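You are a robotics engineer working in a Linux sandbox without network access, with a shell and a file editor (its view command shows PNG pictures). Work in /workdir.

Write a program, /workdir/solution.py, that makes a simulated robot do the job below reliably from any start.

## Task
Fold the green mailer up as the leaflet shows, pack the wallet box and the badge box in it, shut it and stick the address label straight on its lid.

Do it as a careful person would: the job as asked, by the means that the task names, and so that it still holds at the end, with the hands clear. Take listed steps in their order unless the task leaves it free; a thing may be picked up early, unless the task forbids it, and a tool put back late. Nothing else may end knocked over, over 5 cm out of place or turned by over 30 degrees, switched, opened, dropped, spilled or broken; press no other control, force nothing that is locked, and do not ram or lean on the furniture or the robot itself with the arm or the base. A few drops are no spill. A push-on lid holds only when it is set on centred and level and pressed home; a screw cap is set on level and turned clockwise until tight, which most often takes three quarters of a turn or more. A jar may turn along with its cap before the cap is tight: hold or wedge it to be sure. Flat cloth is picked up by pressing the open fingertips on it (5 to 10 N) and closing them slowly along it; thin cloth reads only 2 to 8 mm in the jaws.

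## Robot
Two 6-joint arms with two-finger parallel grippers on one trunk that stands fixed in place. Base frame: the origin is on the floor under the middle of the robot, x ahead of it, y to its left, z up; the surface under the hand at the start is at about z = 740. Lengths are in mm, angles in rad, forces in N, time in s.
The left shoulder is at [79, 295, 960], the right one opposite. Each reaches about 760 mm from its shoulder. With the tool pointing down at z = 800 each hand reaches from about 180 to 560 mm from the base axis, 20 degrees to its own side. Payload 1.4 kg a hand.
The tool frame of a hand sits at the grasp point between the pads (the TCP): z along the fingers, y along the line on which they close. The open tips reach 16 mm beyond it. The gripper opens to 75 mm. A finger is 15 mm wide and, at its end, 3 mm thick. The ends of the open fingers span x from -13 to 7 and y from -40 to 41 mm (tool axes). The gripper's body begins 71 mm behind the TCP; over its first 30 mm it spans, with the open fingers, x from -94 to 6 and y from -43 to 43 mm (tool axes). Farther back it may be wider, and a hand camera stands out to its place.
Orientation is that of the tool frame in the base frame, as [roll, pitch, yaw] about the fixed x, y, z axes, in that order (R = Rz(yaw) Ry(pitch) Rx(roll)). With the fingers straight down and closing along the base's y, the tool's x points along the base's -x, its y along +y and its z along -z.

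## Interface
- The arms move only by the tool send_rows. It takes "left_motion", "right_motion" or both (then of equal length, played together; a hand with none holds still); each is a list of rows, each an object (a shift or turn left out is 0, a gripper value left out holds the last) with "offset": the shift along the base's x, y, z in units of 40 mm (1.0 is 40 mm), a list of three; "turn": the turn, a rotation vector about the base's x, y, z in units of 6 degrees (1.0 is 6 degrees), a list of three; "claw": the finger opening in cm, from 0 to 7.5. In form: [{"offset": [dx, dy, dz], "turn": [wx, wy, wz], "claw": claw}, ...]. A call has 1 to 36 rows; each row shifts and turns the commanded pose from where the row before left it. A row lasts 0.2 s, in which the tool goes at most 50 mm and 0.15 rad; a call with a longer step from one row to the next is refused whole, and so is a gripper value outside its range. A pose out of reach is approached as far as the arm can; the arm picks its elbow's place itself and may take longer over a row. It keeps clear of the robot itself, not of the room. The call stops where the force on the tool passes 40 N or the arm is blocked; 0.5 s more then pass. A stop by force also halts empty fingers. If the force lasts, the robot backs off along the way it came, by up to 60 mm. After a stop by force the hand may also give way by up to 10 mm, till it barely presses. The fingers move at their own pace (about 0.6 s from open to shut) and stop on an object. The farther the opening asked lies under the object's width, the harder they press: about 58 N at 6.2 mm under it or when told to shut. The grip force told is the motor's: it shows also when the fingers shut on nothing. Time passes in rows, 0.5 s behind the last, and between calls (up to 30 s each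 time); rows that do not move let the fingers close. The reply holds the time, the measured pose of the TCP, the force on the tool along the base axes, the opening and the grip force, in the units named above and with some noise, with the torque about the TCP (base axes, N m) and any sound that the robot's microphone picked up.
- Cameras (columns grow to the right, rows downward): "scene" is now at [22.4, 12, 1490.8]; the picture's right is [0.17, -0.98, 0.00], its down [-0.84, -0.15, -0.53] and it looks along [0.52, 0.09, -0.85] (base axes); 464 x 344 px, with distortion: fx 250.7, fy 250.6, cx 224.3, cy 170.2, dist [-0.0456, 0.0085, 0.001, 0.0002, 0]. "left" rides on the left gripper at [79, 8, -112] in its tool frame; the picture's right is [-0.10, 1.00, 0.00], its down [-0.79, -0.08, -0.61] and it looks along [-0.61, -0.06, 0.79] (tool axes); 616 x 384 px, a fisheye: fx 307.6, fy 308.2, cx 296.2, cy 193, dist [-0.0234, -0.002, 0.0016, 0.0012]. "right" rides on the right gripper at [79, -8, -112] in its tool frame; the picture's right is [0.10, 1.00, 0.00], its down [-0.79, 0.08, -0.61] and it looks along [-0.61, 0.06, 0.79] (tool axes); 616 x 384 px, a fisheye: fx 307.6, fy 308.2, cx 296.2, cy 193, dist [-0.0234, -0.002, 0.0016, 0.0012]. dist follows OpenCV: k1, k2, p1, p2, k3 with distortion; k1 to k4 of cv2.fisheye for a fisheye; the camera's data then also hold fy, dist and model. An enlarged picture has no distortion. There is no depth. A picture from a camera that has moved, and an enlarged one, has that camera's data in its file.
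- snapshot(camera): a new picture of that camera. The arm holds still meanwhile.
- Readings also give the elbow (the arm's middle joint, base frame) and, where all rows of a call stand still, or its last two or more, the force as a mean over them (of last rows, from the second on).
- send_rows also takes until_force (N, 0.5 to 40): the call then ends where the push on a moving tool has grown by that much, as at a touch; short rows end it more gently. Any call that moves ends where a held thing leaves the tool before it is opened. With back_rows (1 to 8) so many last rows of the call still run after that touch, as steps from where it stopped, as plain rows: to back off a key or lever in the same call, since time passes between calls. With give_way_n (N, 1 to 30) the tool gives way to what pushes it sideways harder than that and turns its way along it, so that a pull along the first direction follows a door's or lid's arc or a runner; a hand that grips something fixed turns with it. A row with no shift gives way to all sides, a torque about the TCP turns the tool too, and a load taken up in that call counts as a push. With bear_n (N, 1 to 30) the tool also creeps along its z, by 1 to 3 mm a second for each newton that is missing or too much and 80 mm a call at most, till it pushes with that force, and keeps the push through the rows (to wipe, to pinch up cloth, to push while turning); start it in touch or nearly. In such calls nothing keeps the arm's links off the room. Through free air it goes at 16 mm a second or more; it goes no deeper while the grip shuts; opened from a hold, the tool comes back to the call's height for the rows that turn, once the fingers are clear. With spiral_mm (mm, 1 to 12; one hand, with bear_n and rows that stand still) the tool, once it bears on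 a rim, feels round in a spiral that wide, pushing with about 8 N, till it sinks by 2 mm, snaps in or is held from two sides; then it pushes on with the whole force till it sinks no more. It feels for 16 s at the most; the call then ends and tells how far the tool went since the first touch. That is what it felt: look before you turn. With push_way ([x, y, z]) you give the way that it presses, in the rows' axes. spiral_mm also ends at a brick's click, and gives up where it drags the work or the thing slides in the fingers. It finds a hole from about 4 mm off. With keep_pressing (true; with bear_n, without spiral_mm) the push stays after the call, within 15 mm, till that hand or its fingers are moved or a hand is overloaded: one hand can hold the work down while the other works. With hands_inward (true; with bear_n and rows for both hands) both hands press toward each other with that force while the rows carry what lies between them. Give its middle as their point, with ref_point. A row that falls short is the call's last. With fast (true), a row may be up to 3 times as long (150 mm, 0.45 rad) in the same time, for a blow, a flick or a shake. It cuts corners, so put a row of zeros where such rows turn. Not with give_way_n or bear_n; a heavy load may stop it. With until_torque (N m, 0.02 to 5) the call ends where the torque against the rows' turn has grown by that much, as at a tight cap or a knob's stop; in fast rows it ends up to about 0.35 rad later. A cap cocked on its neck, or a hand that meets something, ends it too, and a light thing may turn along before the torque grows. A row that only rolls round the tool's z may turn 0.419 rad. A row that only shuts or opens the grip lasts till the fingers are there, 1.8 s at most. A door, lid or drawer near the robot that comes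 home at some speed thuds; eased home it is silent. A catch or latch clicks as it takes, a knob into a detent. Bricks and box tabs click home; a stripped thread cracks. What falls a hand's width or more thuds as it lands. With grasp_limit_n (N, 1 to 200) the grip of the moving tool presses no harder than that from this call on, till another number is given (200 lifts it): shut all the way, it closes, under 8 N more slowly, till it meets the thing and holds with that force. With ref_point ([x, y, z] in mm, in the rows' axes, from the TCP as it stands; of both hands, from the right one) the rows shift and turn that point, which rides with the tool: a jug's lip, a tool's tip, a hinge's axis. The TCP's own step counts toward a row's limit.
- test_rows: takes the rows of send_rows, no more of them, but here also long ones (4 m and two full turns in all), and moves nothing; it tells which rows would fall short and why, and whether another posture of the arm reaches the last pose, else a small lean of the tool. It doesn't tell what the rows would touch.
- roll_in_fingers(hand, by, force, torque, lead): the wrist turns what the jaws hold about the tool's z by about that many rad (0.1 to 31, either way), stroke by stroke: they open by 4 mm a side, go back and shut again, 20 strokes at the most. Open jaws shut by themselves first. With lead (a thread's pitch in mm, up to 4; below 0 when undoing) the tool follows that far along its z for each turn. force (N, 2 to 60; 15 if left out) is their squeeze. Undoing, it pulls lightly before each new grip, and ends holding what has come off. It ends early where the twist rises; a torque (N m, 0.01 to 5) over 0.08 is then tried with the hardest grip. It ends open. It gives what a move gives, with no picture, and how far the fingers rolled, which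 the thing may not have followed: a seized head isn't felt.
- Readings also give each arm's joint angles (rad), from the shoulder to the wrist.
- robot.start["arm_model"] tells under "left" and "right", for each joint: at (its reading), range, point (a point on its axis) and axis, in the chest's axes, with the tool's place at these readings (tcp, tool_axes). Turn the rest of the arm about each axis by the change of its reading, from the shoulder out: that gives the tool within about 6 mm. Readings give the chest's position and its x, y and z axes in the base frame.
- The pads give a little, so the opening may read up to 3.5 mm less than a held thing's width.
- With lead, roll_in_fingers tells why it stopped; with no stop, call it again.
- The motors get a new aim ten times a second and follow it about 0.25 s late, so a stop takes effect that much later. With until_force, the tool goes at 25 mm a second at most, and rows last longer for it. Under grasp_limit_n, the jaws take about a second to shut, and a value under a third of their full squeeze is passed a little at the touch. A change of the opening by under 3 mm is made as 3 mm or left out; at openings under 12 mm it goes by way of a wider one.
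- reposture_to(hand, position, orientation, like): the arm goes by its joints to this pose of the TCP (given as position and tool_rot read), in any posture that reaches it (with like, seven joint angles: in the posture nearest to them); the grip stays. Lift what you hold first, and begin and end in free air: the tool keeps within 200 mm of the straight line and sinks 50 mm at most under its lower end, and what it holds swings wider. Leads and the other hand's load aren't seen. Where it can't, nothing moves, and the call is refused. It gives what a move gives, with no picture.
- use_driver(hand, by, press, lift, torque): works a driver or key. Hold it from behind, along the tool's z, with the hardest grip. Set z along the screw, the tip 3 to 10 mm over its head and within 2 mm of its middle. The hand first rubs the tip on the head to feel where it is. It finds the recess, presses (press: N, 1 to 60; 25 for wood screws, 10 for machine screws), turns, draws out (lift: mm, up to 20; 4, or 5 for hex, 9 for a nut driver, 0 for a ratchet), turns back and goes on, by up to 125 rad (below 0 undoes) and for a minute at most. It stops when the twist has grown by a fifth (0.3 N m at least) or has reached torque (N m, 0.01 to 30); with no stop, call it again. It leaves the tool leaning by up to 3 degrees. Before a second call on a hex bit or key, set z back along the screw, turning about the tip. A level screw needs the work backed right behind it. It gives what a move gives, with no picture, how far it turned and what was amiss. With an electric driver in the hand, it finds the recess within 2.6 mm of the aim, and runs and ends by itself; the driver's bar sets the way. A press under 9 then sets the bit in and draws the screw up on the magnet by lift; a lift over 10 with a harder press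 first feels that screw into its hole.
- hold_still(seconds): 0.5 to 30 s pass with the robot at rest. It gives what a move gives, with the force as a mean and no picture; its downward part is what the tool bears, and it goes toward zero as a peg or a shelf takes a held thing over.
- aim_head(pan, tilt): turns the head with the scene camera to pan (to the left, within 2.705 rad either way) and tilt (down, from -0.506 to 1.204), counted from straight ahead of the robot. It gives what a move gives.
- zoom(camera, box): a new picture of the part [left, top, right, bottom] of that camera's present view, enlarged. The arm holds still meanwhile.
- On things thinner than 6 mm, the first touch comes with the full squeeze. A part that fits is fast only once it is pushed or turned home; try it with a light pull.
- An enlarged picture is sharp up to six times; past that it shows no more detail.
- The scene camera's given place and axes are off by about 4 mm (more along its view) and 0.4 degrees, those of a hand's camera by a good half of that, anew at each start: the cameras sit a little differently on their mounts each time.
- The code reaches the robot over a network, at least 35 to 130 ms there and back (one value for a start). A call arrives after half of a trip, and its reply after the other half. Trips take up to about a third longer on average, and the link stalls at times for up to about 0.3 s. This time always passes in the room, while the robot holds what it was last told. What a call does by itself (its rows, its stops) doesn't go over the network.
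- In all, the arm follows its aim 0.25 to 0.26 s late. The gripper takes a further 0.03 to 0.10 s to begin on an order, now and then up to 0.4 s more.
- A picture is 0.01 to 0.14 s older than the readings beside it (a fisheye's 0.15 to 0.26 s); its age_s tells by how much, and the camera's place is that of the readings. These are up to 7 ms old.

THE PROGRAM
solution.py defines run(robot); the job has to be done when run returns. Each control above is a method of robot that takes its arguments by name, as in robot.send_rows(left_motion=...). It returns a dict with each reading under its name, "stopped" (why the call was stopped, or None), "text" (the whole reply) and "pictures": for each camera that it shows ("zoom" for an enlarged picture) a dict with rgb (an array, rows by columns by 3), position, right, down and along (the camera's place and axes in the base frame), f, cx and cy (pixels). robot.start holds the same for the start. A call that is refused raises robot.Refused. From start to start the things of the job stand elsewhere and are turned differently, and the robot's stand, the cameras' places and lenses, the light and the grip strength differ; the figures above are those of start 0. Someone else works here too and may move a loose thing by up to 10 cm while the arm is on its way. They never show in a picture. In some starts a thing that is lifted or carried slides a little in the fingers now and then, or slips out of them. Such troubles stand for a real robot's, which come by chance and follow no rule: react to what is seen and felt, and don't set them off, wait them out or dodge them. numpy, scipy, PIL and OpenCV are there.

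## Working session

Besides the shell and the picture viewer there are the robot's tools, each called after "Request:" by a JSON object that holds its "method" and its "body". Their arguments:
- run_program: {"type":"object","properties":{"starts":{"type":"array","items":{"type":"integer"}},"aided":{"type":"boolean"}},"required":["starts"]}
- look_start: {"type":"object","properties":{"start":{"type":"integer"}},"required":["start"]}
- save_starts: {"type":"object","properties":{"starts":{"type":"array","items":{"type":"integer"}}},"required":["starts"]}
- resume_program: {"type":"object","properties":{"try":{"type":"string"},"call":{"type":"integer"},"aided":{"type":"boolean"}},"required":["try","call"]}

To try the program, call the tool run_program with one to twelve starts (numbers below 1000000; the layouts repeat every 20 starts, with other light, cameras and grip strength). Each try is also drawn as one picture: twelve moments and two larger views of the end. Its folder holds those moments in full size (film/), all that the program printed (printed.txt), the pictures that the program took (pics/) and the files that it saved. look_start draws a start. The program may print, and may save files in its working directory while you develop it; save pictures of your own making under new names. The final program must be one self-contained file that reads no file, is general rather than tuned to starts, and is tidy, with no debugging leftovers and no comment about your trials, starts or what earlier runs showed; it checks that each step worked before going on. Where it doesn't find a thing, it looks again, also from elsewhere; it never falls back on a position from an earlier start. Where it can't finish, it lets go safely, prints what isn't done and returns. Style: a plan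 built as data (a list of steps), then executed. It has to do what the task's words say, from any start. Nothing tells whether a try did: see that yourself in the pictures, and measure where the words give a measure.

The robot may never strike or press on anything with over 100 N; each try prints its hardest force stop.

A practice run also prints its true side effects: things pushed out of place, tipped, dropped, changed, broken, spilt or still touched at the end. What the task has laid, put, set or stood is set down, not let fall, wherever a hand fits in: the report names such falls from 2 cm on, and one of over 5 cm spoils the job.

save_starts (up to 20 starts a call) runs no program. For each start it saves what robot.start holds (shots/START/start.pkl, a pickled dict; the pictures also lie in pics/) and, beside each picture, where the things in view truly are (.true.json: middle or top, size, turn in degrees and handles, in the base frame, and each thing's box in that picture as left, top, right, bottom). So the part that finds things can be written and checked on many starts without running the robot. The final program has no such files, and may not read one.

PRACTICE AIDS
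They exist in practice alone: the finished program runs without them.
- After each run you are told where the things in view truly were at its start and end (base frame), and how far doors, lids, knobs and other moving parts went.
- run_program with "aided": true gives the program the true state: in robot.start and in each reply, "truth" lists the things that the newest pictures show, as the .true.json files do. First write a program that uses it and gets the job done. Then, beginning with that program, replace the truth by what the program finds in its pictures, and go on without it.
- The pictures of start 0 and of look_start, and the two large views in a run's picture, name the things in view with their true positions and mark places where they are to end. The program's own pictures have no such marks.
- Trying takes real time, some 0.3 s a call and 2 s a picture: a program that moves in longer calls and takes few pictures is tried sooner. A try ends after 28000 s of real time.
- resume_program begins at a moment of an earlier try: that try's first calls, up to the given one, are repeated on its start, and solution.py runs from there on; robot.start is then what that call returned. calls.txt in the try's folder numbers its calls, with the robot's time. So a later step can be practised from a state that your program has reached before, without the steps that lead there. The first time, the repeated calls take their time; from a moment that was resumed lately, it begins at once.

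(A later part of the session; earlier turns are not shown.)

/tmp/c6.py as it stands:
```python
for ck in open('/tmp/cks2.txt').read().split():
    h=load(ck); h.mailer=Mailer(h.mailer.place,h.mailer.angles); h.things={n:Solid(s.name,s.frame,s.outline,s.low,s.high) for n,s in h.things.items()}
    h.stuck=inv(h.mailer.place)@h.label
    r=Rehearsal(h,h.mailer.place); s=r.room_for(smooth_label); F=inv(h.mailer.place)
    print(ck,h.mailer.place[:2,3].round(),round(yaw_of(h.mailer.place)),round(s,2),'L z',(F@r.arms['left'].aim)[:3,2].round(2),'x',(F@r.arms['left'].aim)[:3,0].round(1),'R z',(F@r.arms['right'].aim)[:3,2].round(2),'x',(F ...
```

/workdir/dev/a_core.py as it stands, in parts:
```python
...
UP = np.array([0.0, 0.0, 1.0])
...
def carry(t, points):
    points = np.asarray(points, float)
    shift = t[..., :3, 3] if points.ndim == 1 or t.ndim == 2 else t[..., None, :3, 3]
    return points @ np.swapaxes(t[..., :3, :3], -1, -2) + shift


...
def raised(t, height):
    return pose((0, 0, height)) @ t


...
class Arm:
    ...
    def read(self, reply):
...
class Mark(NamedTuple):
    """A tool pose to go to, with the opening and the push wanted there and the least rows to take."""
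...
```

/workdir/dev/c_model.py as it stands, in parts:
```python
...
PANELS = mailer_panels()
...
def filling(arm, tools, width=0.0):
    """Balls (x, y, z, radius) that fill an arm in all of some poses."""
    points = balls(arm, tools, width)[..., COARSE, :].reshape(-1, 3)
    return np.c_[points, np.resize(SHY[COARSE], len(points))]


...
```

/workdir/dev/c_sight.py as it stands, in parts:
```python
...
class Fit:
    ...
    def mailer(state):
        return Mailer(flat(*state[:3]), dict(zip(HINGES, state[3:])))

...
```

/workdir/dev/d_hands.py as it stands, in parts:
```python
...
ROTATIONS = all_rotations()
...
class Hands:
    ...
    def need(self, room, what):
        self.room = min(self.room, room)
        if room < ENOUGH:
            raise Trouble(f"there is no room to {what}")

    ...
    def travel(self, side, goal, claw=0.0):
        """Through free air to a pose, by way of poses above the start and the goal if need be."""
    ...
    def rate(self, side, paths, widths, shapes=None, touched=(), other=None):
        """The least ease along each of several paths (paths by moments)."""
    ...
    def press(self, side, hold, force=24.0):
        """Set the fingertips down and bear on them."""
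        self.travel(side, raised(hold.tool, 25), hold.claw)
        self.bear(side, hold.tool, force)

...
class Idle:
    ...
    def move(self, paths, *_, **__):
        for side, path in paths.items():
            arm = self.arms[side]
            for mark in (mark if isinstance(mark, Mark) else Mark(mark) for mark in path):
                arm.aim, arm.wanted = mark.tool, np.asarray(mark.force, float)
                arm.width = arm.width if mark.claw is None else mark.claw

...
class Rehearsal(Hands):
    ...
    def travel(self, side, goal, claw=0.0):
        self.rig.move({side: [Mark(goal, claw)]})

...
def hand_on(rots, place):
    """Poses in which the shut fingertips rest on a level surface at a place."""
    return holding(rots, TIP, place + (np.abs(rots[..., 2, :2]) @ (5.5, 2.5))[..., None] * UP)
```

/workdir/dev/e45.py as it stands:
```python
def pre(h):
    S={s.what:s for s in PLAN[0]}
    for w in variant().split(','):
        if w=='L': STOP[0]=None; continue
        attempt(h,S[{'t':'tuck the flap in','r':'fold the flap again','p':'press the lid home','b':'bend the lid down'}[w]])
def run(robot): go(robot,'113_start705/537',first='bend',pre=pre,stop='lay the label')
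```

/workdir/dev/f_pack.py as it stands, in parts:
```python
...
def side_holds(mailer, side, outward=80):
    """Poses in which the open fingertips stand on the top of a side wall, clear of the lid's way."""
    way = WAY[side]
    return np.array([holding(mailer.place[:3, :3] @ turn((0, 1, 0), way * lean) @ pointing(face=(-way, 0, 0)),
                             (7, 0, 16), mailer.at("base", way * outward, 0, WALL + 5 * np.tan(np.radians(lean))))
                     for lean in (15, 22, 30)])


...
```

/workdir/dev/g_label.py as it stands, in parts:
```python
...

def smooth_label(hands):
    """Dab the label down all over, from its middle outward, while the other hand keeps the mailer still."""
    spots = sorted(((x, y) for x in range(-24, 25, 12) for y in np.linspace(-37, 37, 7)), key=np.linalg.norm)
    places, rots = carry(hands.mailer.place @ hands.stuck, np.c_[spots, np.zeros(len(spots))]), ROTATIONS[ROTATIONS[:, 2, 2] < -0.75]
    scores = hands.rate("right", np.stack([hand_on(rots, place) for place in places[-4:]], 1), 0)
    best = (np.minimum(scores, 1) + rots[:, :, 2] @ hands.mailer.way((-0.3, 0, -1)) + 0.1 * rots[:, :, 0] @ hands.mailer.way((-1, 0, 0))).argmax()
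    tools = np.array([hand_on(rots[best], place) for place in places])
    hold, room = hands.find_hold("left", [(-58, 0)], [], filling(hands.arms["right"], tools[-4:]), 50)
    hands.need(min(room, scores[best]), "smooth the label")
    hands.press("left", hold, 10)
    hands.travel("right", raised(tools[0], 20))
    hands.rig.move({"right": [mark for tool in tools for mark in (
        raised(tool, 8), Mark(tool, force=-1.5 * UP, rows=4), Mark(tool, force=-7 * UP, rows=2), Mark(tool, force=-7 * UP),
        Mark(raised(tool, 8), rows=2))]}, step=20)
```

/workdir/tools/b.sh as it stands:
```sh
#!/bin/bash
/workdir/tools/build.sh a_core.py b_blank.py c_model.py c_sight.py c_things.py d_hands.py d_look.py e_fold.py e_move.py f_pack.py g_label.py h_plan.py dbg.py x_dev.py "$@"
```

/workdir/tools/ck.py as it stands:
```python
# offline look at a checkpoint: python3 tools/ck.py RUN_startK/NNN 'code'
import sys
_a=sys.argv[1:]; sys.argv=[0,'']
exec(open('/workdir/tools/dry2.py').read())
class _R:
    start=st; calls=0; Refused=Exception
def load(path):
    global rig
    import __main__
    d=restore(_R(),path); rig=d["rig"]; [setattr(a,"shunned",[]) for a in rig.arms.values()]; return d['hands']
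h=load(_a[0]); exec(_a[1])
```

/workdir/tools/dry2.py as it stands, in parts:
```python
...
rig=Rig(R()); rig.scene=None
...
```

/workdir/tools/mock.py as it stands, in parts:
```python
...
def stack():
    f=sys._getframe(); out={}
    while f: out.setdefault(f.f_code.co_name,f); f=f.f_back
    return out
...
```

```bash
cd /workdir; python3 - <<'EOF'
import sys,re; sys.path.insert(0,'/workdir/tools')
s=open('/workdir/dev/g_label.py').read()
i=s.index('def smooth_label')
s=s[:i]+'''def smooth_label(hands):
    """Dab the label down all over, from its middle outward, while the other hand keeps the mailer still."""
    spots = sorted(product(range(-24, 25, 12), np.linspace(-37, 37, 7), [0]), key=np.linalg.norm)
    places, rots = carry(hands.mailer.place @ hands.stuck, spots), ROTATIONS[ROTATIONS[:, 2, 2] < -0.8]
    paths, holds, options = hand_on(rots[:, None], places), side_holds(hands.mailer, "left", 72), []
    for hold, room in zip(holds, hands.rate("left", np.stack([raised(holds, 25), holds], 1), 50, touched=PANELS)):
        scores = np.minimum(hands.rate("right", paths[:, -4:], 0, other=filling(hands.arms["left"], hold, 50)), room)
        merits = np.minimum(scores, 1) - rots[:, 2, 2] - 0.02 * len(options)
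        options.append((merits.max(), scores[merits.argmax()], hold, paths[merits.argmax()]))
    _, score, hold, tools = max(options, key=lambda option: option[0])
    hands.need(score, "smooth the label")
    hands.press("left", Mark(hold, 50), 10)
    hands.travel("right", raised(tools[0], 20))
    hands.rig.move({"right": [mark for tool in tools for mark in (
        raised(tool, 8), Mark(tool, force=-1.5 * UP, rows=4), Mark(tool, force=-7 * UP, rows=2), Mark(tool, force=-7 * UP),
        Mark(raised(tool, 8), rows=2))]}, step=20)
'''
open('/workdir/dev/g_label.py','w').write(s)
EOF
tools/b.sh e45.py; python3 tools/ck.py 116_start705/576 "np.set_printoptions(precision=2)
$(cat /tmp/c6.py)"
```

```text
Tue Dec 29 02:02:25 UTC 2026
112_start602/645 [448.  44.] -84 1.06 L z [ 0.5  -0.   -0.87] x [ 0.9 -0.   0.5] R z [-0.17  0.3  -0.94] x [-0.7 -0.7 -0.1]
112_start605/638 [402.  94.] -90 1.08 L z [ 0.5  -0.   -0.87] x [ 0.9 -0.   0.5] R z [-0.32  0.11 -0.94] x [-0.3 -0.9  0. ]
112_start606/571 [429. -67.] -96 0.77 L z [ 0.5  -0.   -0.87] x [0.9 0.  0.5] R z [-0.16 -0.07 -0.98] x [-0.2 -1.   0.1]
112_start607/566 [391.   6.] -90 0.98 L z [ 0.5  -0.   -0.87] x [0.9 0.  0.5] R z [-0.2   0.28 -0.94] x [-0.7 -0.8 -0.1]
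112_start608/559 [369.  29.] -76 -0.45 L z [-0.  0. -1.] x [-0.2 -1.   0. ] R z [-0. -0. -1.] x [-0.2 -1.  -0. ]
112_start611/537 [411.  -2.] -88 0.74 L z [ 0.5  -0.   -0.87] x [ 0.9 -0.   0.5] R z [-0.17 -0.05 -0.98] x [-0.4 -0.9  0.1]
113_start700/621 [368.  31.] -76 -0.38 L z [ 0.  0. -1.] x [-0.2 -1.  -0. ] R z [ 0. -0. -1.] x [-0.2 -1.  -0. ]
113_start701/595 [374.  35.] -79 0.11 L z [ 0.5  -0.   -0.87] x [ 0.9 -0.   0.5] R z [-0.17 -0.02 -0.98] x [-0.2 -1.   0.1]
113_start702/636 [445.  52.] -79 0.64 L z [ 0.5  -0.   -0.87] x [0.9 0.  0.5] R z [-0.15  0.31 -0.94] x [-0.8 -0.6 -0.1]
113_start704/713 [404. 114.] -76 0.97 L z [ 0.5  -0.   -0.87] x [0.9 0.  0.5] R z [-0.13  0.32 -0.94] x [-0.8 -0.6 -0.1]
113_start709/673 [369. 132.] -77 1.14 L z [ 0.5  -0.   -0.87] x [0.9 0.  0.5] R z [-0.13  0.32 -0.94] x [-0.8 -0.6 -0.1]
113_start710/538 [411.  13.] -94 1.22 L z [ 0.5   0.   -0.87] x [0.9 0.  0.5] R z [-0.22  0.26 -0.94] x [-0.6 -0.8 -0.1]
113_start711/575 [417.  -4.] -82 0.05 L z [-0.  0. -1.] x [-0.1 -1.   0. ] R z [ 0.  0. -1.] x [-0.1 -1.   0. ]
113_start712/540 [429.  11.] -85 0.61 L z [ 0.5  -0.   -0.87] x [0.9 0.  0.5] R z [-0.18  0.29 -0.94] x [-0.7 -0.7 -0.1]
116_start705/651 [390. 103.] -81 1.1 L z [ 0.37  0.   -0.93] x [0.9 0.  0.4] R z [-0.3   0.16 -0.94] x [-0.5 -0.9  0. ]
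118_start705/624 [394.  37.] -93 1.37 L z [ 0.5  -0.   -0.87] x [ 0.9 -0.   0.5] R z [-0.21  0.27 -0.94] x [-0.6 -0.8 -0.1]
```

```bash
cd /workdir; grep -nE '^==|PRINT|SEEN|DRAG|  !' runs/113_start703/log.txt | cut -c1-190 | sed -n 14,90p
```

```text
97:== 139 crease the left wing t0 cpu43
114:SEEN LW=27 [319.  23.] -68 [325.0, 25.0, 742.0] -68.0 fit 2,2
115:== 159 stand the back wall up t0 cpu51
116:  DRAG to [320. -60.] -65
131:SEEN  [322. -43.] -65 [328.0, -42.0, 742.0] -65.0 fit 2
132:  DRAG to [320. -60.] -65
141:SEEN  [322. -54.] -65 [328.0, -53.0, 742.0] -65.0 fit 2
147:SEEN BW=76? LBE=-1? LW=-5 RW=-4(0) [322. -55.] -65 [328.0, -53.0, 742.0] -65.0 fit 3,3
148:== 195 stand the front wall up t0 cpu92
149:  DRAG to [420.  15.] -100
160:SEEN BW=71? [397.   9.] -89 [403.0, 11.0, 741.0] -89.0 fit 2
161:  DRAG to [420.  15.] -100
176:SEEN  [415.  15.] -96 [421.0, 17.0, 742.0] -96.0 fit 2
182:SEEN FW=77? [422.  15.] -98 [427.0, 17.0, 742.0] -98.0 fit 2,2
183:== 232 stand the front wall up t0 cpu121
189:SEEN FW=83? RFE=-3 [425.  14.] -97 [430.0, 17.0, 742.0] -97.0 fit 2,2
190:== 243 fold the left front ear in t0 cpu130
196:SEEN FW=79? LFE=75 [425.  14.] -97 [430.0, 16.0, 741.0] -97.0 fit 2,2
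197:== 253 fold the left back ear in t0 cpu138
198:  DRAG to [350.  30.] -75
203:   ! 258 ['stopped in row 15 (left hand): the force on the tool passed its limit at 40 N (the readings are from after the stop); the commanded pose is now the measured one']
206:PRINT Trying to fold the left back ear in: a move was stopped in row 15 (left hand): the force on the tool passed its limit at 40 N (the readings are from after the stop); the commanded 
209:SEEN F=-3? [386.  24.] -89 [392.0, 26.0, 742.0] -89.0 fit 2
210:== 265 fold the left back ear in t0 cpu145
211:  DRAG to [350.  30.] -75
226:SEEN  [367.  28.] -83 [373.0, 30.0, 742.0] -83.0 fit 2
232:SEEN BW=62? LBE=79 [367.  28.] -83 [373.0, 30.0, 741.0] -83.0 fit 2,2
233:== 289 fold the right front ear in t0 cpu160
239:SEEN FW=76? RFE=77 [367.  28.] -83 [373.0, 30.0, 741.0] -83.0 fit 2,2
240:== 299 fold the right back ear in t0 cpu168
246:SEEN RBE=78? [367.  28.] -83 [373.0, 30.0, 741.0] -83.0 fit 2,2
247:== 309 crease the left inner wall t0 cpu176
263:SEEN LIW=12(9) [366.  28.] -84 [372.0, 30.0, 742.0] -84.0 fit 2,2
264:== 328 tip the back wall upright t0 cpu183
267:SEEN BW=74? [367.  29.] -84 [373.0, 31.0, 741.0] -83.0 fit 2,2
268:== 334 tip the front wall upright t0 cpu189
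271:SEEN FW=83? [367.  29.] -84 [373.0, 31.0, 741.0] -83.0 fit 3,3
272:== 340 close the left side t0 cpu197
273:  DRAG to [410.  10.] -90
288:SEEN  [402.  16.] -87 [408.0, 18.0, 742.0] -87.0 fit 3
289:  DRAG to [410.  10.] -90
304:SEEN  [410.  10.] -89 [416.0, 12.0, 742.0] -89.0 fit 2
311:   ! 380 ['stopped in row 6 (left hand): the held thing left the tool; the commanded pose is now the measured one']
315:   ! 385 ['stopped in row 7 (left hand): the held thing left the tool; the commanded pose is now the measured one']
319:   ! 390 ['stopped in row 7 (left hand): the held thing left the tool; the commanded pose is now the measured one']
326:SEEN BW=76? L=9? F=12? LFE=86(82) LOW=52 LWT=45 LIW=74(67) LW=-13(-3) RFE=61 RBE=68? RW=-11? [417.  14.] -89 [423.0, 17.0, 741.0] -89.0 fit 4,4
327:== 400 close the left side t0 cpu252
328:  DRAG to [436.  72.] -84
343:SEEN L=15? LWT=42 LIW=69(66) LW=-17(-3) RW=-15? [439.  67.] -84 [444.0, 69.0, 742.0] -84.0 fit 4
344:  DRAG to [447.  98.] -82
359:SEEN LWT=39 LIW=64 LW=-17(-3) RFE=72? [445.  83.] -85 [451.0, 85.0, 742.0] -85.0 fit 4
367:   ! 441 ['stopped in row 9 (left hand): the held thing left the tool; the commanded pose is now the measured one']
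376:SEEN BW=77? LBE=85(78) LWT=63(45) LIW=48(67) LW=-18(-3) RFE=63? RBE=75? [451.  85.] -86 [457.0, 88.0, 741.0] -86.0 fit 4,4
377:== 458 close the left side t0 cpu576
384:   ! 466 ['stopped in row 13 (left hand): the held thing left the tool; the commanded pose is now the measured one']
388:   ! 469 ['stopped in row 11 (left hand): the held thing left the tool; the commanded pose is now the measured one']
392:   ! 476 ['stopped in row 8 (left hand): the held thing left the tool; the commanded pose is now the measured one']
396:   ! 481 ['stopped in row 6 (left hand): the held thing left the tool; the commanded pose is now the measured one']
403:SEEN LBE=78 LWT=49(21) LIW=48(74) LW=-18(-3) RFE=57? RBE=63? [471.  62.] -89 [476.0, 64.0, 741.0] -89.0 fit 3,3
404:== 490 close the left side t0 cpu685
412:   ! 501 ['stopped in row 8 (left hand): the held thing left the tool; the commanded pose is now the measured one']
413:   ! 502 ['stopped in row 22 (left hand): the held thing left the tool; the commanded pose is now the measured one']
420:   ! 511 ['stopped in row 4 (left hand): the held thing left the tool; the commanded pose is now the measured one']
427:SEEN FW=78? LBE=84? LWT=52(25) LIW=50(76) RBE=75? [478.  57.] -92 [484.0, 59.0, 741.0] -92.0 fit 3,3
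428:PRINT STOPPED 4 tries to close the left side have failed
```

```bash
cd /workdir; cat dev/e_fold.py
```

```text
# ---------------------------------------------------------------- folding

def reach_of(panel):
    """How far a panel reaches from its crease."""
    _, outline, at, out = PANELS[panel]
    return ((outline - at[:2]) @ out[:2]).max()


class Straddle:
    """The jaws set across a crease. Places are given outward from the crease and above the table."""

    def __init__(self, mailer, panel, station, lean, face):
        _, _, at, out = PANELS[panel]
        along = np.cross(out, UP)
        self.rot = mailer.place[:3, :3] @ turn(out, lean) @ pointing(face=face * along)
        self.foot, self.out = carry(mailer.place, at * (1, 1, 0) + station * np.abs(along)), mailer.way(out)
        self.inner, self.reach = -np.sign(self.rot[:, 1] @ self.out), reach_of(panel)

    def tool(self, outward, height, roll, width):
        """The pose with the inner fingertip at a place and the hand rolled inward by so many degrees."""
        rot = turn(np.cross(self.out, UP), roll) @ self.rot
        place = self.foot + outward * self.out + (height + 5.5 * abs(rot[2, 0])) * UP
        return holding(rot, TIP + (0, self.inner * width / 2, 0), place)


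def straddles(hands, side, panel, stations, path, shapes=None, touched=(*PANELS, "table"), other=None):
    """The ways to set the jaws across a crease, each with its ease, the best first."""
    ways = [Straddle(hands.mailer, panel, station, lean, face)
            for station in stations for lean in range(-50, 51, 10) for face in (1, -1)]
    tools, widths = np.array([[mark.tool for mark in path(way)] for way in ways]), [m.claw for m in path(ways[0])]
    scores = hands.rate(side, tools, widths, shapes, touched, other)
    merit = np.minimum(scores, 1.1) + [-0.6 * way.rot[2, 2] for way in ways]
    return [(merit[i], scores[i], ways[i]) for i in np.argsort(-merit)]


BEHIND = 7


def crease_path(way, roll):
    return [Mark(way.tool(-BEHIND, CARD + up, r, 70), 70) for up, r in ((30, 6), (0, -2), (0, roll / 2), (0, roll), (30, roll))]


def crease(hands, side, way, roll, spare):
    """Press behind the crease with one fingertip, feel for the panel's edge with the other and roll it up.

    A first short stroke lifts the edge off the table. The jaws are to span the panel and so much to spare."""
    rig, arm, behind = hands.rig, hands.arms[side], BEHIND
    wide, tight = min(way.reach + 18, 75), way.reach - 12

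    def set_at(tilt, width, claw=None, rows=1, force=20):
        tool = way.tool(-behind, CARD, tilt, width)
        return Mark(tool, claw, -min(force, strongest(arm, tool)) * UP - 0.1 * force * way.out, rows)

    def set_down():
        rig.move({side: [way.tool(-behind, CARD + 8, 6, wide)]}, step=12)
        rig.settle(side, 2.5, 2)
        rig.move({side: [set_at(6, wide, rows=2, force=3), set_at(6, wide, rows=4)]}, step=8)

    def catches(tilt):
        rig.move({side: [set_at(tilt + 2, wide, wide, 3), set_at(tilt, wide, rows=2),
                         set_at(tilt, way.reach + 5, tight, 9)]}, slips=1, grasp_limit_n=5)
        return arm.width > tight + 3

    def roll_up(tilt, angle, seconds):
        rig.move({side: [set_at(r, arm.width) for r in np.linspace(tilt, angle, 5)]}, step=7, slips=1, grasp_limit_n=6)
        kept = arm.width > tight + 5
        rig.wait(seconds if kept else 0.5)
        rig.move({side: [Mark(arm.aim, 75, 0.6 * arm.wanted), set_at(angle, 75, rows=2, force=0)]
                  + [Mark(way.tool(-behind, CARD + 8, r, wide), wide) for r in np.linspace(angle, 6, 4)]}, step=15, slips=1)
        return kept

    hands.travel(side, way.tool(-behind, CARD + 28, 6, wide), wide)
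    tilt = 3.5
    for angle, seconds in ((20, 2), (roll, 9), (roll, 9)):
        set_down()
        tilt = next((tilt for tilt in np.arange(tilt, -6, -1.5) if catches(tilt)), None)
        if tilt is None or not catches(tilt - 2):
            raise Trouble("the fingertip doesn't find the edge of the card")
        astray = arm.width - way.reach - spare
        if roll_up(tilt - 2, angle, seconds) and angle == roll:
            return
        behind -= np.clip(0.8 * astray, -4, 4)
        tilt -= angle == roll


def lift_edge(hands, panel, stations, roll, spare=4):
    """Bend a flat panel up far enough for a finger to get under it. The outer fingertip has to stay on the table."""
    options, roll = [], roll - 0.5 * max(hands.mailer.angles[panel], 0)
    for side in SIDES:
        for merit, score, way in straddles(hands, side, panel, stations, lambda way: crease_path(way, roll))[:12]:
            force = np.mean([strongest(hands.arms[side], mark.tool).clip(0, 22) for mark in crease_path(way, roll)[1:4:2]])
            inside = (way.foot[0] + 70 * way.out[0] - hands.near - 10) / 20
            options.append((merit + force / 11 + min(inside, 1), min(score, inside, (force - 12) / 8), side, way))
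    _, score, side, way = max(options, key=lambda option: option[0])
    hands.need(score, f"get under the {panel}")
    hands.draw_back(OTHER[side])
    crease(hands, side, way, roll, spare)
    hands.rig.move({side: [way.tool(-BEHIND, 45, 6, 75)]})
    hands.mailer = hands.mailer.folded({panel: 0.5 * (roll + hands.mailer.angles[panel])})


def push(hands, side, stages, spots, what, seconds=9, back=1, width=0):
    """One hand holds the base down while the other pushes through the stages, waits, and goes part of the way back."""
    holder, shapes = OTHER[side], [stage.mailer for stage in stages]
    tools, score = hands.lay_out(side, stages)
    hold, room = hands.find_hold(holder, spots, shapes, filling(hands.arms[side], tools), width)
    if room < 0.8:
        hold, room = hands.find_hold(holder, spots, shapes, np.array([[*stage.tip, 25] for stage in stages]), width)
        tools, score = hands.lay_out(side, stages, filling(hands.arms[holder], hold.tool, width))
    hands.need(min(score, room), what)
    hold_down(hands, holder, hold)
    hands.travel(side, tools[0])
    hands.rig.move({side: [Mark(tool, force=1.5 * stage.way) for tool, stage in zip(tools[1:-back], stages[1:])]}, step=9)
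    hands.rig.wait(seconds)
    hands.rig.move({side: list(tools[-back:])}, step=15)
    hands.mailer = stages[-1].mailer


def on_panel(mailer, angles, panel, x, y, off=0.0, **more):
    """The stage in which the fingertips push on a panel's outer face, or stand off from it."""
    shape = mailer.folded(angles)
    return Stage(shape.at(panel, x, y, -off), shape.way(UP, panel), shape, **more)


def hold_down(hands, side, hold):
    """Press the mailer down with a hand, unless it does so there already."""
    arm = hands.arms[side]
    pressing = np.linalg.norm(arm.wanted) > 5
    if not pressing or np.linalg.norm(gap(arm.aim, hold.tool)) > 0.01:
        if pressing:
            hands.let_go(side)
        if ease(arm, raised(hold.tool, 25)[None], hold.claw, [], other=hands.filled(OTHER[side]))[0] < 1:
            hands.draw_back(OTHER[side])
        hands.press(side, hold)


# For each wall: the tab by which it is swung, where that is pinched, the slants to try, and the push per 100 degrees.
SWINGS = {"back wall": ("wing", (96, 168), np.arange(-15, 46, 7.5), 2.4),
          "front wall": ("front ear", (98, -84), -np.arange(15, 61, 7.5), 2.4)}


def plan_swing(hands, side, wall, end):
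    """The best way in which a hand goes to a tab, swings the wall over to an angle and back, and leaves."""
    m, way = hands.mailer, WAY[side]
    tab, (x, y), slants, _ = SWINGS[wall]
    tab, start, fingers = f"{side} {tab}", max(m.angles[wall], 5), turn(UP, way * slants) @ (-way, 0, 0)
    grasps = np.concatenate([hand((way * x, y, CARD / 2), fingers, face * np.cross(fingers, UP)) for face in (1, -1)])
    shapes = [m.folded({wall: a, "lid": 0, tab: 0}) for a in np.r_[np.linspace(start, end, 8), 0.8 * end, 0.6 * end]]
    steep = max(m.angles[tab] - 22, 0) * (start < 30)
    bends = [(first, middle, last) for first in (20 + steep / 2 if start < 30 else m.angles[tab]) + np.array([0, 10, 20])
             for middle in (0, -10) + (10,) * (wall == "back wall") for last in (-10, -20, -30)]
    swings = np.concatenate([
        np.stack([shape.folded({tab: np.interp(shape.angles[wall], (start, 88, 142), bend)}).frames[tab] @ grasps
                  for shape in shapes], 1) for bend in bends])
    rots, spot = swings[:, :1, :3, :3], m.at(tab, way * x, y)
    lowest = spot[2] - np.abs(rots[..., 2, :2]) @ (5.5, 20.5)
    astride = holding(rots, TIP, spot + np.maximum(TABLE + 3 - lowest, 0)[..., None] * UP)
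    outside = pose(38 * unit(np.tan(np.radians(steep)) * UP - unit(rots[..., 2] * (1, 1, 0)))) @ astride
    paths = np.concatenate([raised(outside, 25), outside, astride, swings, swings[:, -1:] @ pose((0, 0, -55))], 1)
    scores = np.minimum(hands.rate(side, paths[:, :2], 36), hands.rate(
        side, paths[:, 1:], [36, 36] + [0] * 10 + [30], [m, m, *shapes, shapes[-1]], (tab, PANELS[tab][0])))
    best = (np.minimum(scores, 1.1) - np.linspace(0, 0.05, len(scores))).argmax()
    return scores[best], paths[best], shapes


def swing_wall(hands, wall):
    """Pinch a tab that stands off the table and swing its wall far over, so that it springs back to nearly upright."""
    tab, (x, y) = SWINGS[wall][:2]
    sides = [side for side in SIDES if hands.mailer.at(f"{side} {tab}", WAY[side] * x, y)[2] > TABLE + 7] or ["left"]
    for end in (142, 134, 125, 105, 80):
        score, path, shapes, side = max(((*plan_swing(hands, side, wall, end), side) for side in sides), key=lambda plan: plan[0])
        if score > 0.5:
            break
    hold, room = hands.find_hold(OTHER[side], on_side_wall(-WAY[side]), shapes, filling(hands.arms[side], path), 66)
    hands.need(min(score, room, (end - 70) / 72, (end - hands.mailer.angles[wall] / 0.6) / 25), f"swing the {wall} up")
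    hold_down(hands, OTHER[side], hold)
    hands.travel(side, path[0], claw=36)
    lifts = [Mark(tool, force=(0.5 + SWINGS[wall][3] * shape.angles[wall] / 100) * shape.way(UP, wall))
             for tool, shape in zip(path[4:-3], shapes[1:])]
    hands.rig.move({side: [path[1], path[2], Mark(path[3], 0, rows=5), *lifts]}, step=9, grasp_limit_n=45)
    hands.rig.wait(10)
    hands.rig.move({side: [*path[-3:-1], Mark(path[-2], 30, rows=3), path[-1]]}, step=12)
    hands.mailer = shapes[-1]


def on_side_wall(way):
    return [(way * x, y) for x, y in ((165, 0), (175, 0), (187, 0))]


def fold_ear(hands, side, end):
    m, ear, way, sign = hands.mailer, f"{side} {end} ear", WAY[side], -1 if end == "front" else 1
    start = m.angles[ear]
    steps = [(start, 18), (start, 2)] + [(a, 0) for a in (30, 60, 85, 105, 125) if a > start + 10] + [(105, 4), (75, 18)]
    reached = np.maximum.accumulate([a for a, _ in steps])
    wall = f"{end} wall"
    stages = [on_panel(m, {ear: a, wall: m.angles[wall] - np.interp(a, (85, 125), (0, 6))}, ear,
                       way * 116, sign * np.interp(far, (30, 85, 125), (67, 72, 67)), off)
              for (a, off), far in zip(steps, reached)]
    spots = [(-way * x, y) for x in (25, 45, 5) for y in (0, -20, 20)]
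    push(hands, side, stages, spots, f"fold the {ear}", back=2)


def bear_on_ears(hands, side, *ends):
    """Lay the fingers' edges on one or both ears of a side and draw them down and toward the middle.

    That stands their walls upright, which brings the ears' tops below the fold of the side walls."""
    m, way, both = hands.mailer, WAY[side], len(ends) > 1
    ears = {f"{side} {end} ear": -1 if end == "front" else 1 for end in ends}
    upright = {f"{end} wall": 92 for end in ends} | {ear: max(m.angles[ear], 84) for ear in ears}
    shapes = [m.folded({f"{side} wing": -10})] * 3 + [m.folded(upright | {f"{side} wing": -20})] * 2
    spots = np.array([[shape.at(ear, way * 109, sign * 103.4) for ear, sign in ears.items()] for shape in shapes])
    widths = (np.linalg.norm(spots[:, -1] - spots[:, 0], axis=1) - (6, 6, 6, 8, 20)).clip(0, 75)
    onward = (0, 0, 0, 1, 4) if both else -sum(ears.values()) * np.array([0, 0, 1, 3, 9])
    places = spots.mean(1) + m.way(np.c_[np.zeros(5), onward, (22, 0, 0, 0, -3)])
    leans = [(45, 1, (-12, 0, 7.5)), (35, 1, (-7, 0, 13))] + [(lean, face, TIP) for lean in (0, 15) for face in (1, -1)]
    paths = np.array([holding(m.place[:3, :3] @ turn((0, 1, 0), way * lean) @ pointing(face=(-way * face, 0, 0)),
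                              edge, places) for lean, face, edge in leans])
    scores = hands.rate(side, paths, widths, shapes, tuple(ears), hands.filled(OTHER[side]))
    best = (np.minimum(scores, 0.8) - np.linspace(0, 0.2, len(leans))).argmax()
    hands.need(scores[best], "stand the walls up")
    forces = np.minimum((5, 14, 14, 14) if both else (4, 9, 9, 7), strongest(hands.arms[side], paths[best, -1]))
    hands.travel(side, paths[best, 0], widths[0])
    hands.rig.settle(side, 3, 2)
    hands.rig.move({side: [Mark(tool, width, -force * UP, 4, True)
                           for tool, width, force in zip(paths[best, 1:], widths[1:], forces)]}, step=6, slips=2, grasp_limit_n=30)
    hands.mailer = shapes[-1].folded({f"{side} wing": m.angles[f"{side} wing"]})


def tip_wall(hands, end):
    """Folding its ears leaves a wall leaning back, by the friction in its crease. Tip it upright once."""
    bear_on_ears(hands, "right", end)
    hands.rig.wait(3)
    hands.let_go("right", 35)
    hands.mailer = hands.mailer.folded({f"{end} wall": 80})


# The way of the jaws that close a side. Each mark holds the inner fingertip's place (outward from the outer wall's
# crease and above the table), the hand's tilt, the opening, and the push downward and inward.
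# The fingertip doesn't slide on the card under load, so it keeps its distance from the crease that is to fold.
WALL_UNDER = [(140, 16, 50, 0, 0, 0), (127, 7, 50, 0, 0, 0), (108, 7, 50, 0, 0, 0), (104, 20, 50, 0, 0, 0),
              (97, 39, 50, 0, 0, 0), (79, 67, 48, 10, 0, 0), (48, 91, 46, 20, 0, 0.5), (4, 103, 44, 20, 0, 1),
              (50, 90, 46, 20, 0, 0)]
WALL_BEHIND = [(90, 58, 48, 20, 0, 0), (66, 40, 50, 20, 0, 0), (48, 61, 48, 30, 0, 0.5), (22, 75, 46, 44, 0, 1)]
# Pushed close above the wall's top and drawn away from it, it is this that folds, and not the inner wall.
WALL_OVER = [(-8, 77, 46, 50, 0, 2), (-18, 76, 44, 52, 1, 3.5), (-27, 73, 40, 54, 2.5, 3), (-35, 68, 35, 56, 3, 2),
             (-42, 62, 30, 58, 3.5, 0.5), (-39, 69, 33, 56, 2, 0)]
# The flat of the finger folds the wall's top as far as it goes; its spring then drives the tab down into the slot.
WALL_IRON = [(-30, 67, 45, 46, 1, 2), (-21, 61, 55, 39, 2, 2), (-21, 56, 55, 39, 6, 2), (-21, 50, 55, 39, 18, 2),
             (-22, 48, 55, 41, 22, 1)]
WALL_DOWN = [(-28, 52, 35, 37, 2, 2), (-33, 40, 10, 35, 2, 1), (-33, 28, 0, 35, 3, 0), (-22, 22, 0, 24, 2, 0),
             (-14, 18, 0, 16, 2, 0), (-8.5, 14, 0, 0, 3, 0)]
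WALL_AGAIN = [(-11, 13, 0, 14, 1, 0), (-8.5, 12, 0, 0, 3, 0)]
WALL_UP = [(-14, 13, 0, 16, 0, 0), (-25, 24, 0, 27, 0, 1), (-35, 46, 12, 38, 0, 2), (-37, 63, 32, 46, 0, 2)]
WALL_OFF = [(-22, 58, 55, 41, 0, 0), (-22, 74, 55, 58, 0, 0), (8, 105, 50, 58, 0, 0)]


def wall_marks(way, path, hardest=0):
    return [Mark(way.tool(x, z, -tilt, width or 10), width, -min(down, hardest) * UP - inward * way.out,
                 1 + 2 * bool(down), bool(width)) for x, z, tilt, width, down, inward in path]


def side_walls(side):
    return [f"{side} {name}" for name in ("outer wall", "wall top", "inner wall")]


def closed_side(side):
    return (*side_walls(side), f"{side} front ear", f"{side} back ear")


def tuck_ears(hands, side):
    """Push both ears of a side far in with the open fingers, or they would jam the rising wall."""
    m, way, ears = hands.mailer, WAY[side], [f"{side} front ear", f"{side} back ear"]
    start = min(m.angles[ear] for ear in ears)
    moments = [(start, start - 25, 30), (start, start - 15, 0), (90, 90, 0), (115, 115, 0), (140, 140, 0), (90, 80, 0), (85, 70, 30)]
    shapes = [m.folded(dict.fromkeys(ears, angle)) for angle, _, _ in moments]
    ends = np.array([[m.folded({ear: angle}).at(ear, way * 114, y, -4) + height * UP for ear, y in zip(ears, (-72, 72))]
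                     for _, angle, height in moments])
    widths = np.linalg.norm(ends[:, 1] - ends[:, 0], axis=1).clip(30, 55) - 2
    paths = np.array([holding(m.place[:3, :3] @ turn((1, 0, 0), slant) @ turn((0, 1, 0), way * lean)
                              @ pointing(face=(way * face, 0, 0)), TIP, ends.mean(1))
                      for slant in (0, 6) for lean, face in ((46, 1), (40, 1), (35, -1), (45, -1), (25, -1))])
    scores = hands.rate(side, paths, widths, shapes, ears, hands.filled(OTHER[side]))
    best = (np.minimum(scores, 0.8) - np.linspace(0, 0.1, len(paths))).argmax()
    hands.need(scores[best], f"push the {side} ears in")
    marks = [Mark(tool, width, m.way((-way * push, 0, 0)), gradual=True)
             for tool, width, push in zip(paths[best], widths, (0, 0, 1, 2, 3, 0, 0))]
    hands.travel(side, marks[0].tool, widths[0])
    hands.rig.move({side: marks[1:5]}, step=8, grasp_limit_n=25)
    hands.rig.wait(9)
    hands.rig.move({side: marks[5:]}, step=8)
    hands.mailer = shapes[-1]


def on_wall_top(mailer, side):
    """Poses that bear on the top of a closed side wall: with the fingers' sloping edge, and then with their tips."""
    way = WAY[side]
    leans = [(45, 1, (-12, 0, 7.5)), (35, 1, (-7, 0, 13))] + [(lean, face, TIP) for lean in (15, 0) for face in (1, -1)]
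    return np.array([holding(mailer.place[:3, :3] @ turn(UP, yaw) @ turn((0, 1, 0), way * lean)
                             @ pointing(face=(-way * face, 0, 0)), edge, mailer.at("base", way * 78, -7, 62))
                     for lean, face, edge in leans for yaw in (0, -25, 25)])


def wall_hold(hands, side, other):
    """The best pose in which to bear on a closed side wall, and its ease."""
    tools = on_wall_top(hands.mailer, side)
    scores = hands.rate(side, np.stack([raised(tools, 25), tools], 1), 0, touched=closed_side(side), other=other)
    best = (np.minimum(scores, 0.8) - np.linspace(0, 0.2, len(scores))).argmax()
    return Mark(tools[best], 0), scores[best]


def squared(side):
    return dict.fromkeys((*closed_side(side), "front wall", "back wall"), 89)


def close_side(hands, side):
    """Close a side, which is done when its tab has clicked. A wall that stays upright only lacks a push on its top."""
    rig, rise = hands.rig, hands.mailer.angles[f"{side} outer wall"]
    if rise < 35:
        rig.heard = ""
    elif rise > 80 and "click" not in rig.heard:
        hold, room = wall_hold(hands, side, None)
        hands.need(room, f"press on the {side} wall")
        hands.draw_back(OTHER[side])
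        hands.press(side, hold, 15)
        hands.let_go(side)
    try:
        if "click" not in rig.heard:
            roll_wall(hands, side)
    finally:
        if "click" in rig.heard:
            hands.mailer = hands.mailer.folded(squared(side))
            hands.latched |= set(squared(side))


def roll_wall(hands, side):
    """Raise a side wall, fold it over the ears and squeeze it till its tab clicks into the floor."""
    m, rig, holder, walls = hands.mailer, hands.rig, OTHER[side], side_walls(side)
    flat_yet = bool(m.angles[walls[0]] < 35)
    rise = WALL_UNDER * flat_yet + WALL_BEHIND + WALL_OVER
    shut, whole = m.folded(squared(side) | {f"{side} wing": -15}), rise + WALL_IRON + WALL_DOWN + WALL_OFF
    spots = [(-WAY[side] * x, y) for x in (25, 10, 40, 55) for y in (0, -20, 20)]
    shapes, options = [m] * (len(rise) - 7) + [shut] * (len(whole) - len(rise) + 7), []
    second = m.angles[f"{holder} outer wall"] > 80
    for _, score, way in straddles(hands, side, walls[0], (0, -10, 10), lambda way: wall_marks(way, whole),
                                      shapes, (*closed_side(side), "table", "base"))[:8]:
        marks = wall_marks(way, whole[len(rise) - 8:])
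        filled = np.vstack([filling(hands.arms[side], *mark[:2]) for mark in marks])
        hold, room = wall_hold(hands, holder, filled) if second else hands.find_hold(holder, spots, [m], filled)
        hardest = 1.1 * strongest(hands.arms[side], wall_marks(way, WALL_IRON)[-1].tool)
        options.append((min(score, room, (hardest - 14) / 7, 0.9), -len(options), way, hardest, hold))
        if options[-1][0] >= 0.9:
            break
    score, _, way, hardest, hold = max(options, key=lambda option: option[:2])
    hands.need(score, f"close the {side} side")

    def go(path, step=6):
        rig.move({side: wall_marks(way, path, hardest)}, step=step, slips=5, grasp_limit_n=30)

    hands.draw_back(side)
    hands.press(holder, hold, 17 if second else 24)
    if second and flat_yet and min(m.angles[ear] for ear in closed_side(side)[3:]) < 83:
        tuck_ears(hands, side)
    hands.travel(side, *wall_marks(way, rise)[0][:2])
    go(rise[1:], 8)
    if not second:
        hands.mailer = m.folded(dict(zip(walls, (90, 40, 45))))
        hands.let_go(holder)
        bear_on_ears(hands, holder, "front", "back")
    go(WALL_IRON)
    for _ in range(3):
        if "click" in rig.heard:
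            break
        rig.wait(9)
        go(WALL_DOWN + 2 * WALL_AGAIN + WALL_UP + WALL_IRON)
    go(WALL_OFF, 10)
    hands.mailer = hands.mailer.folded(dict(zip(walls, (55, 50, 65))))
```

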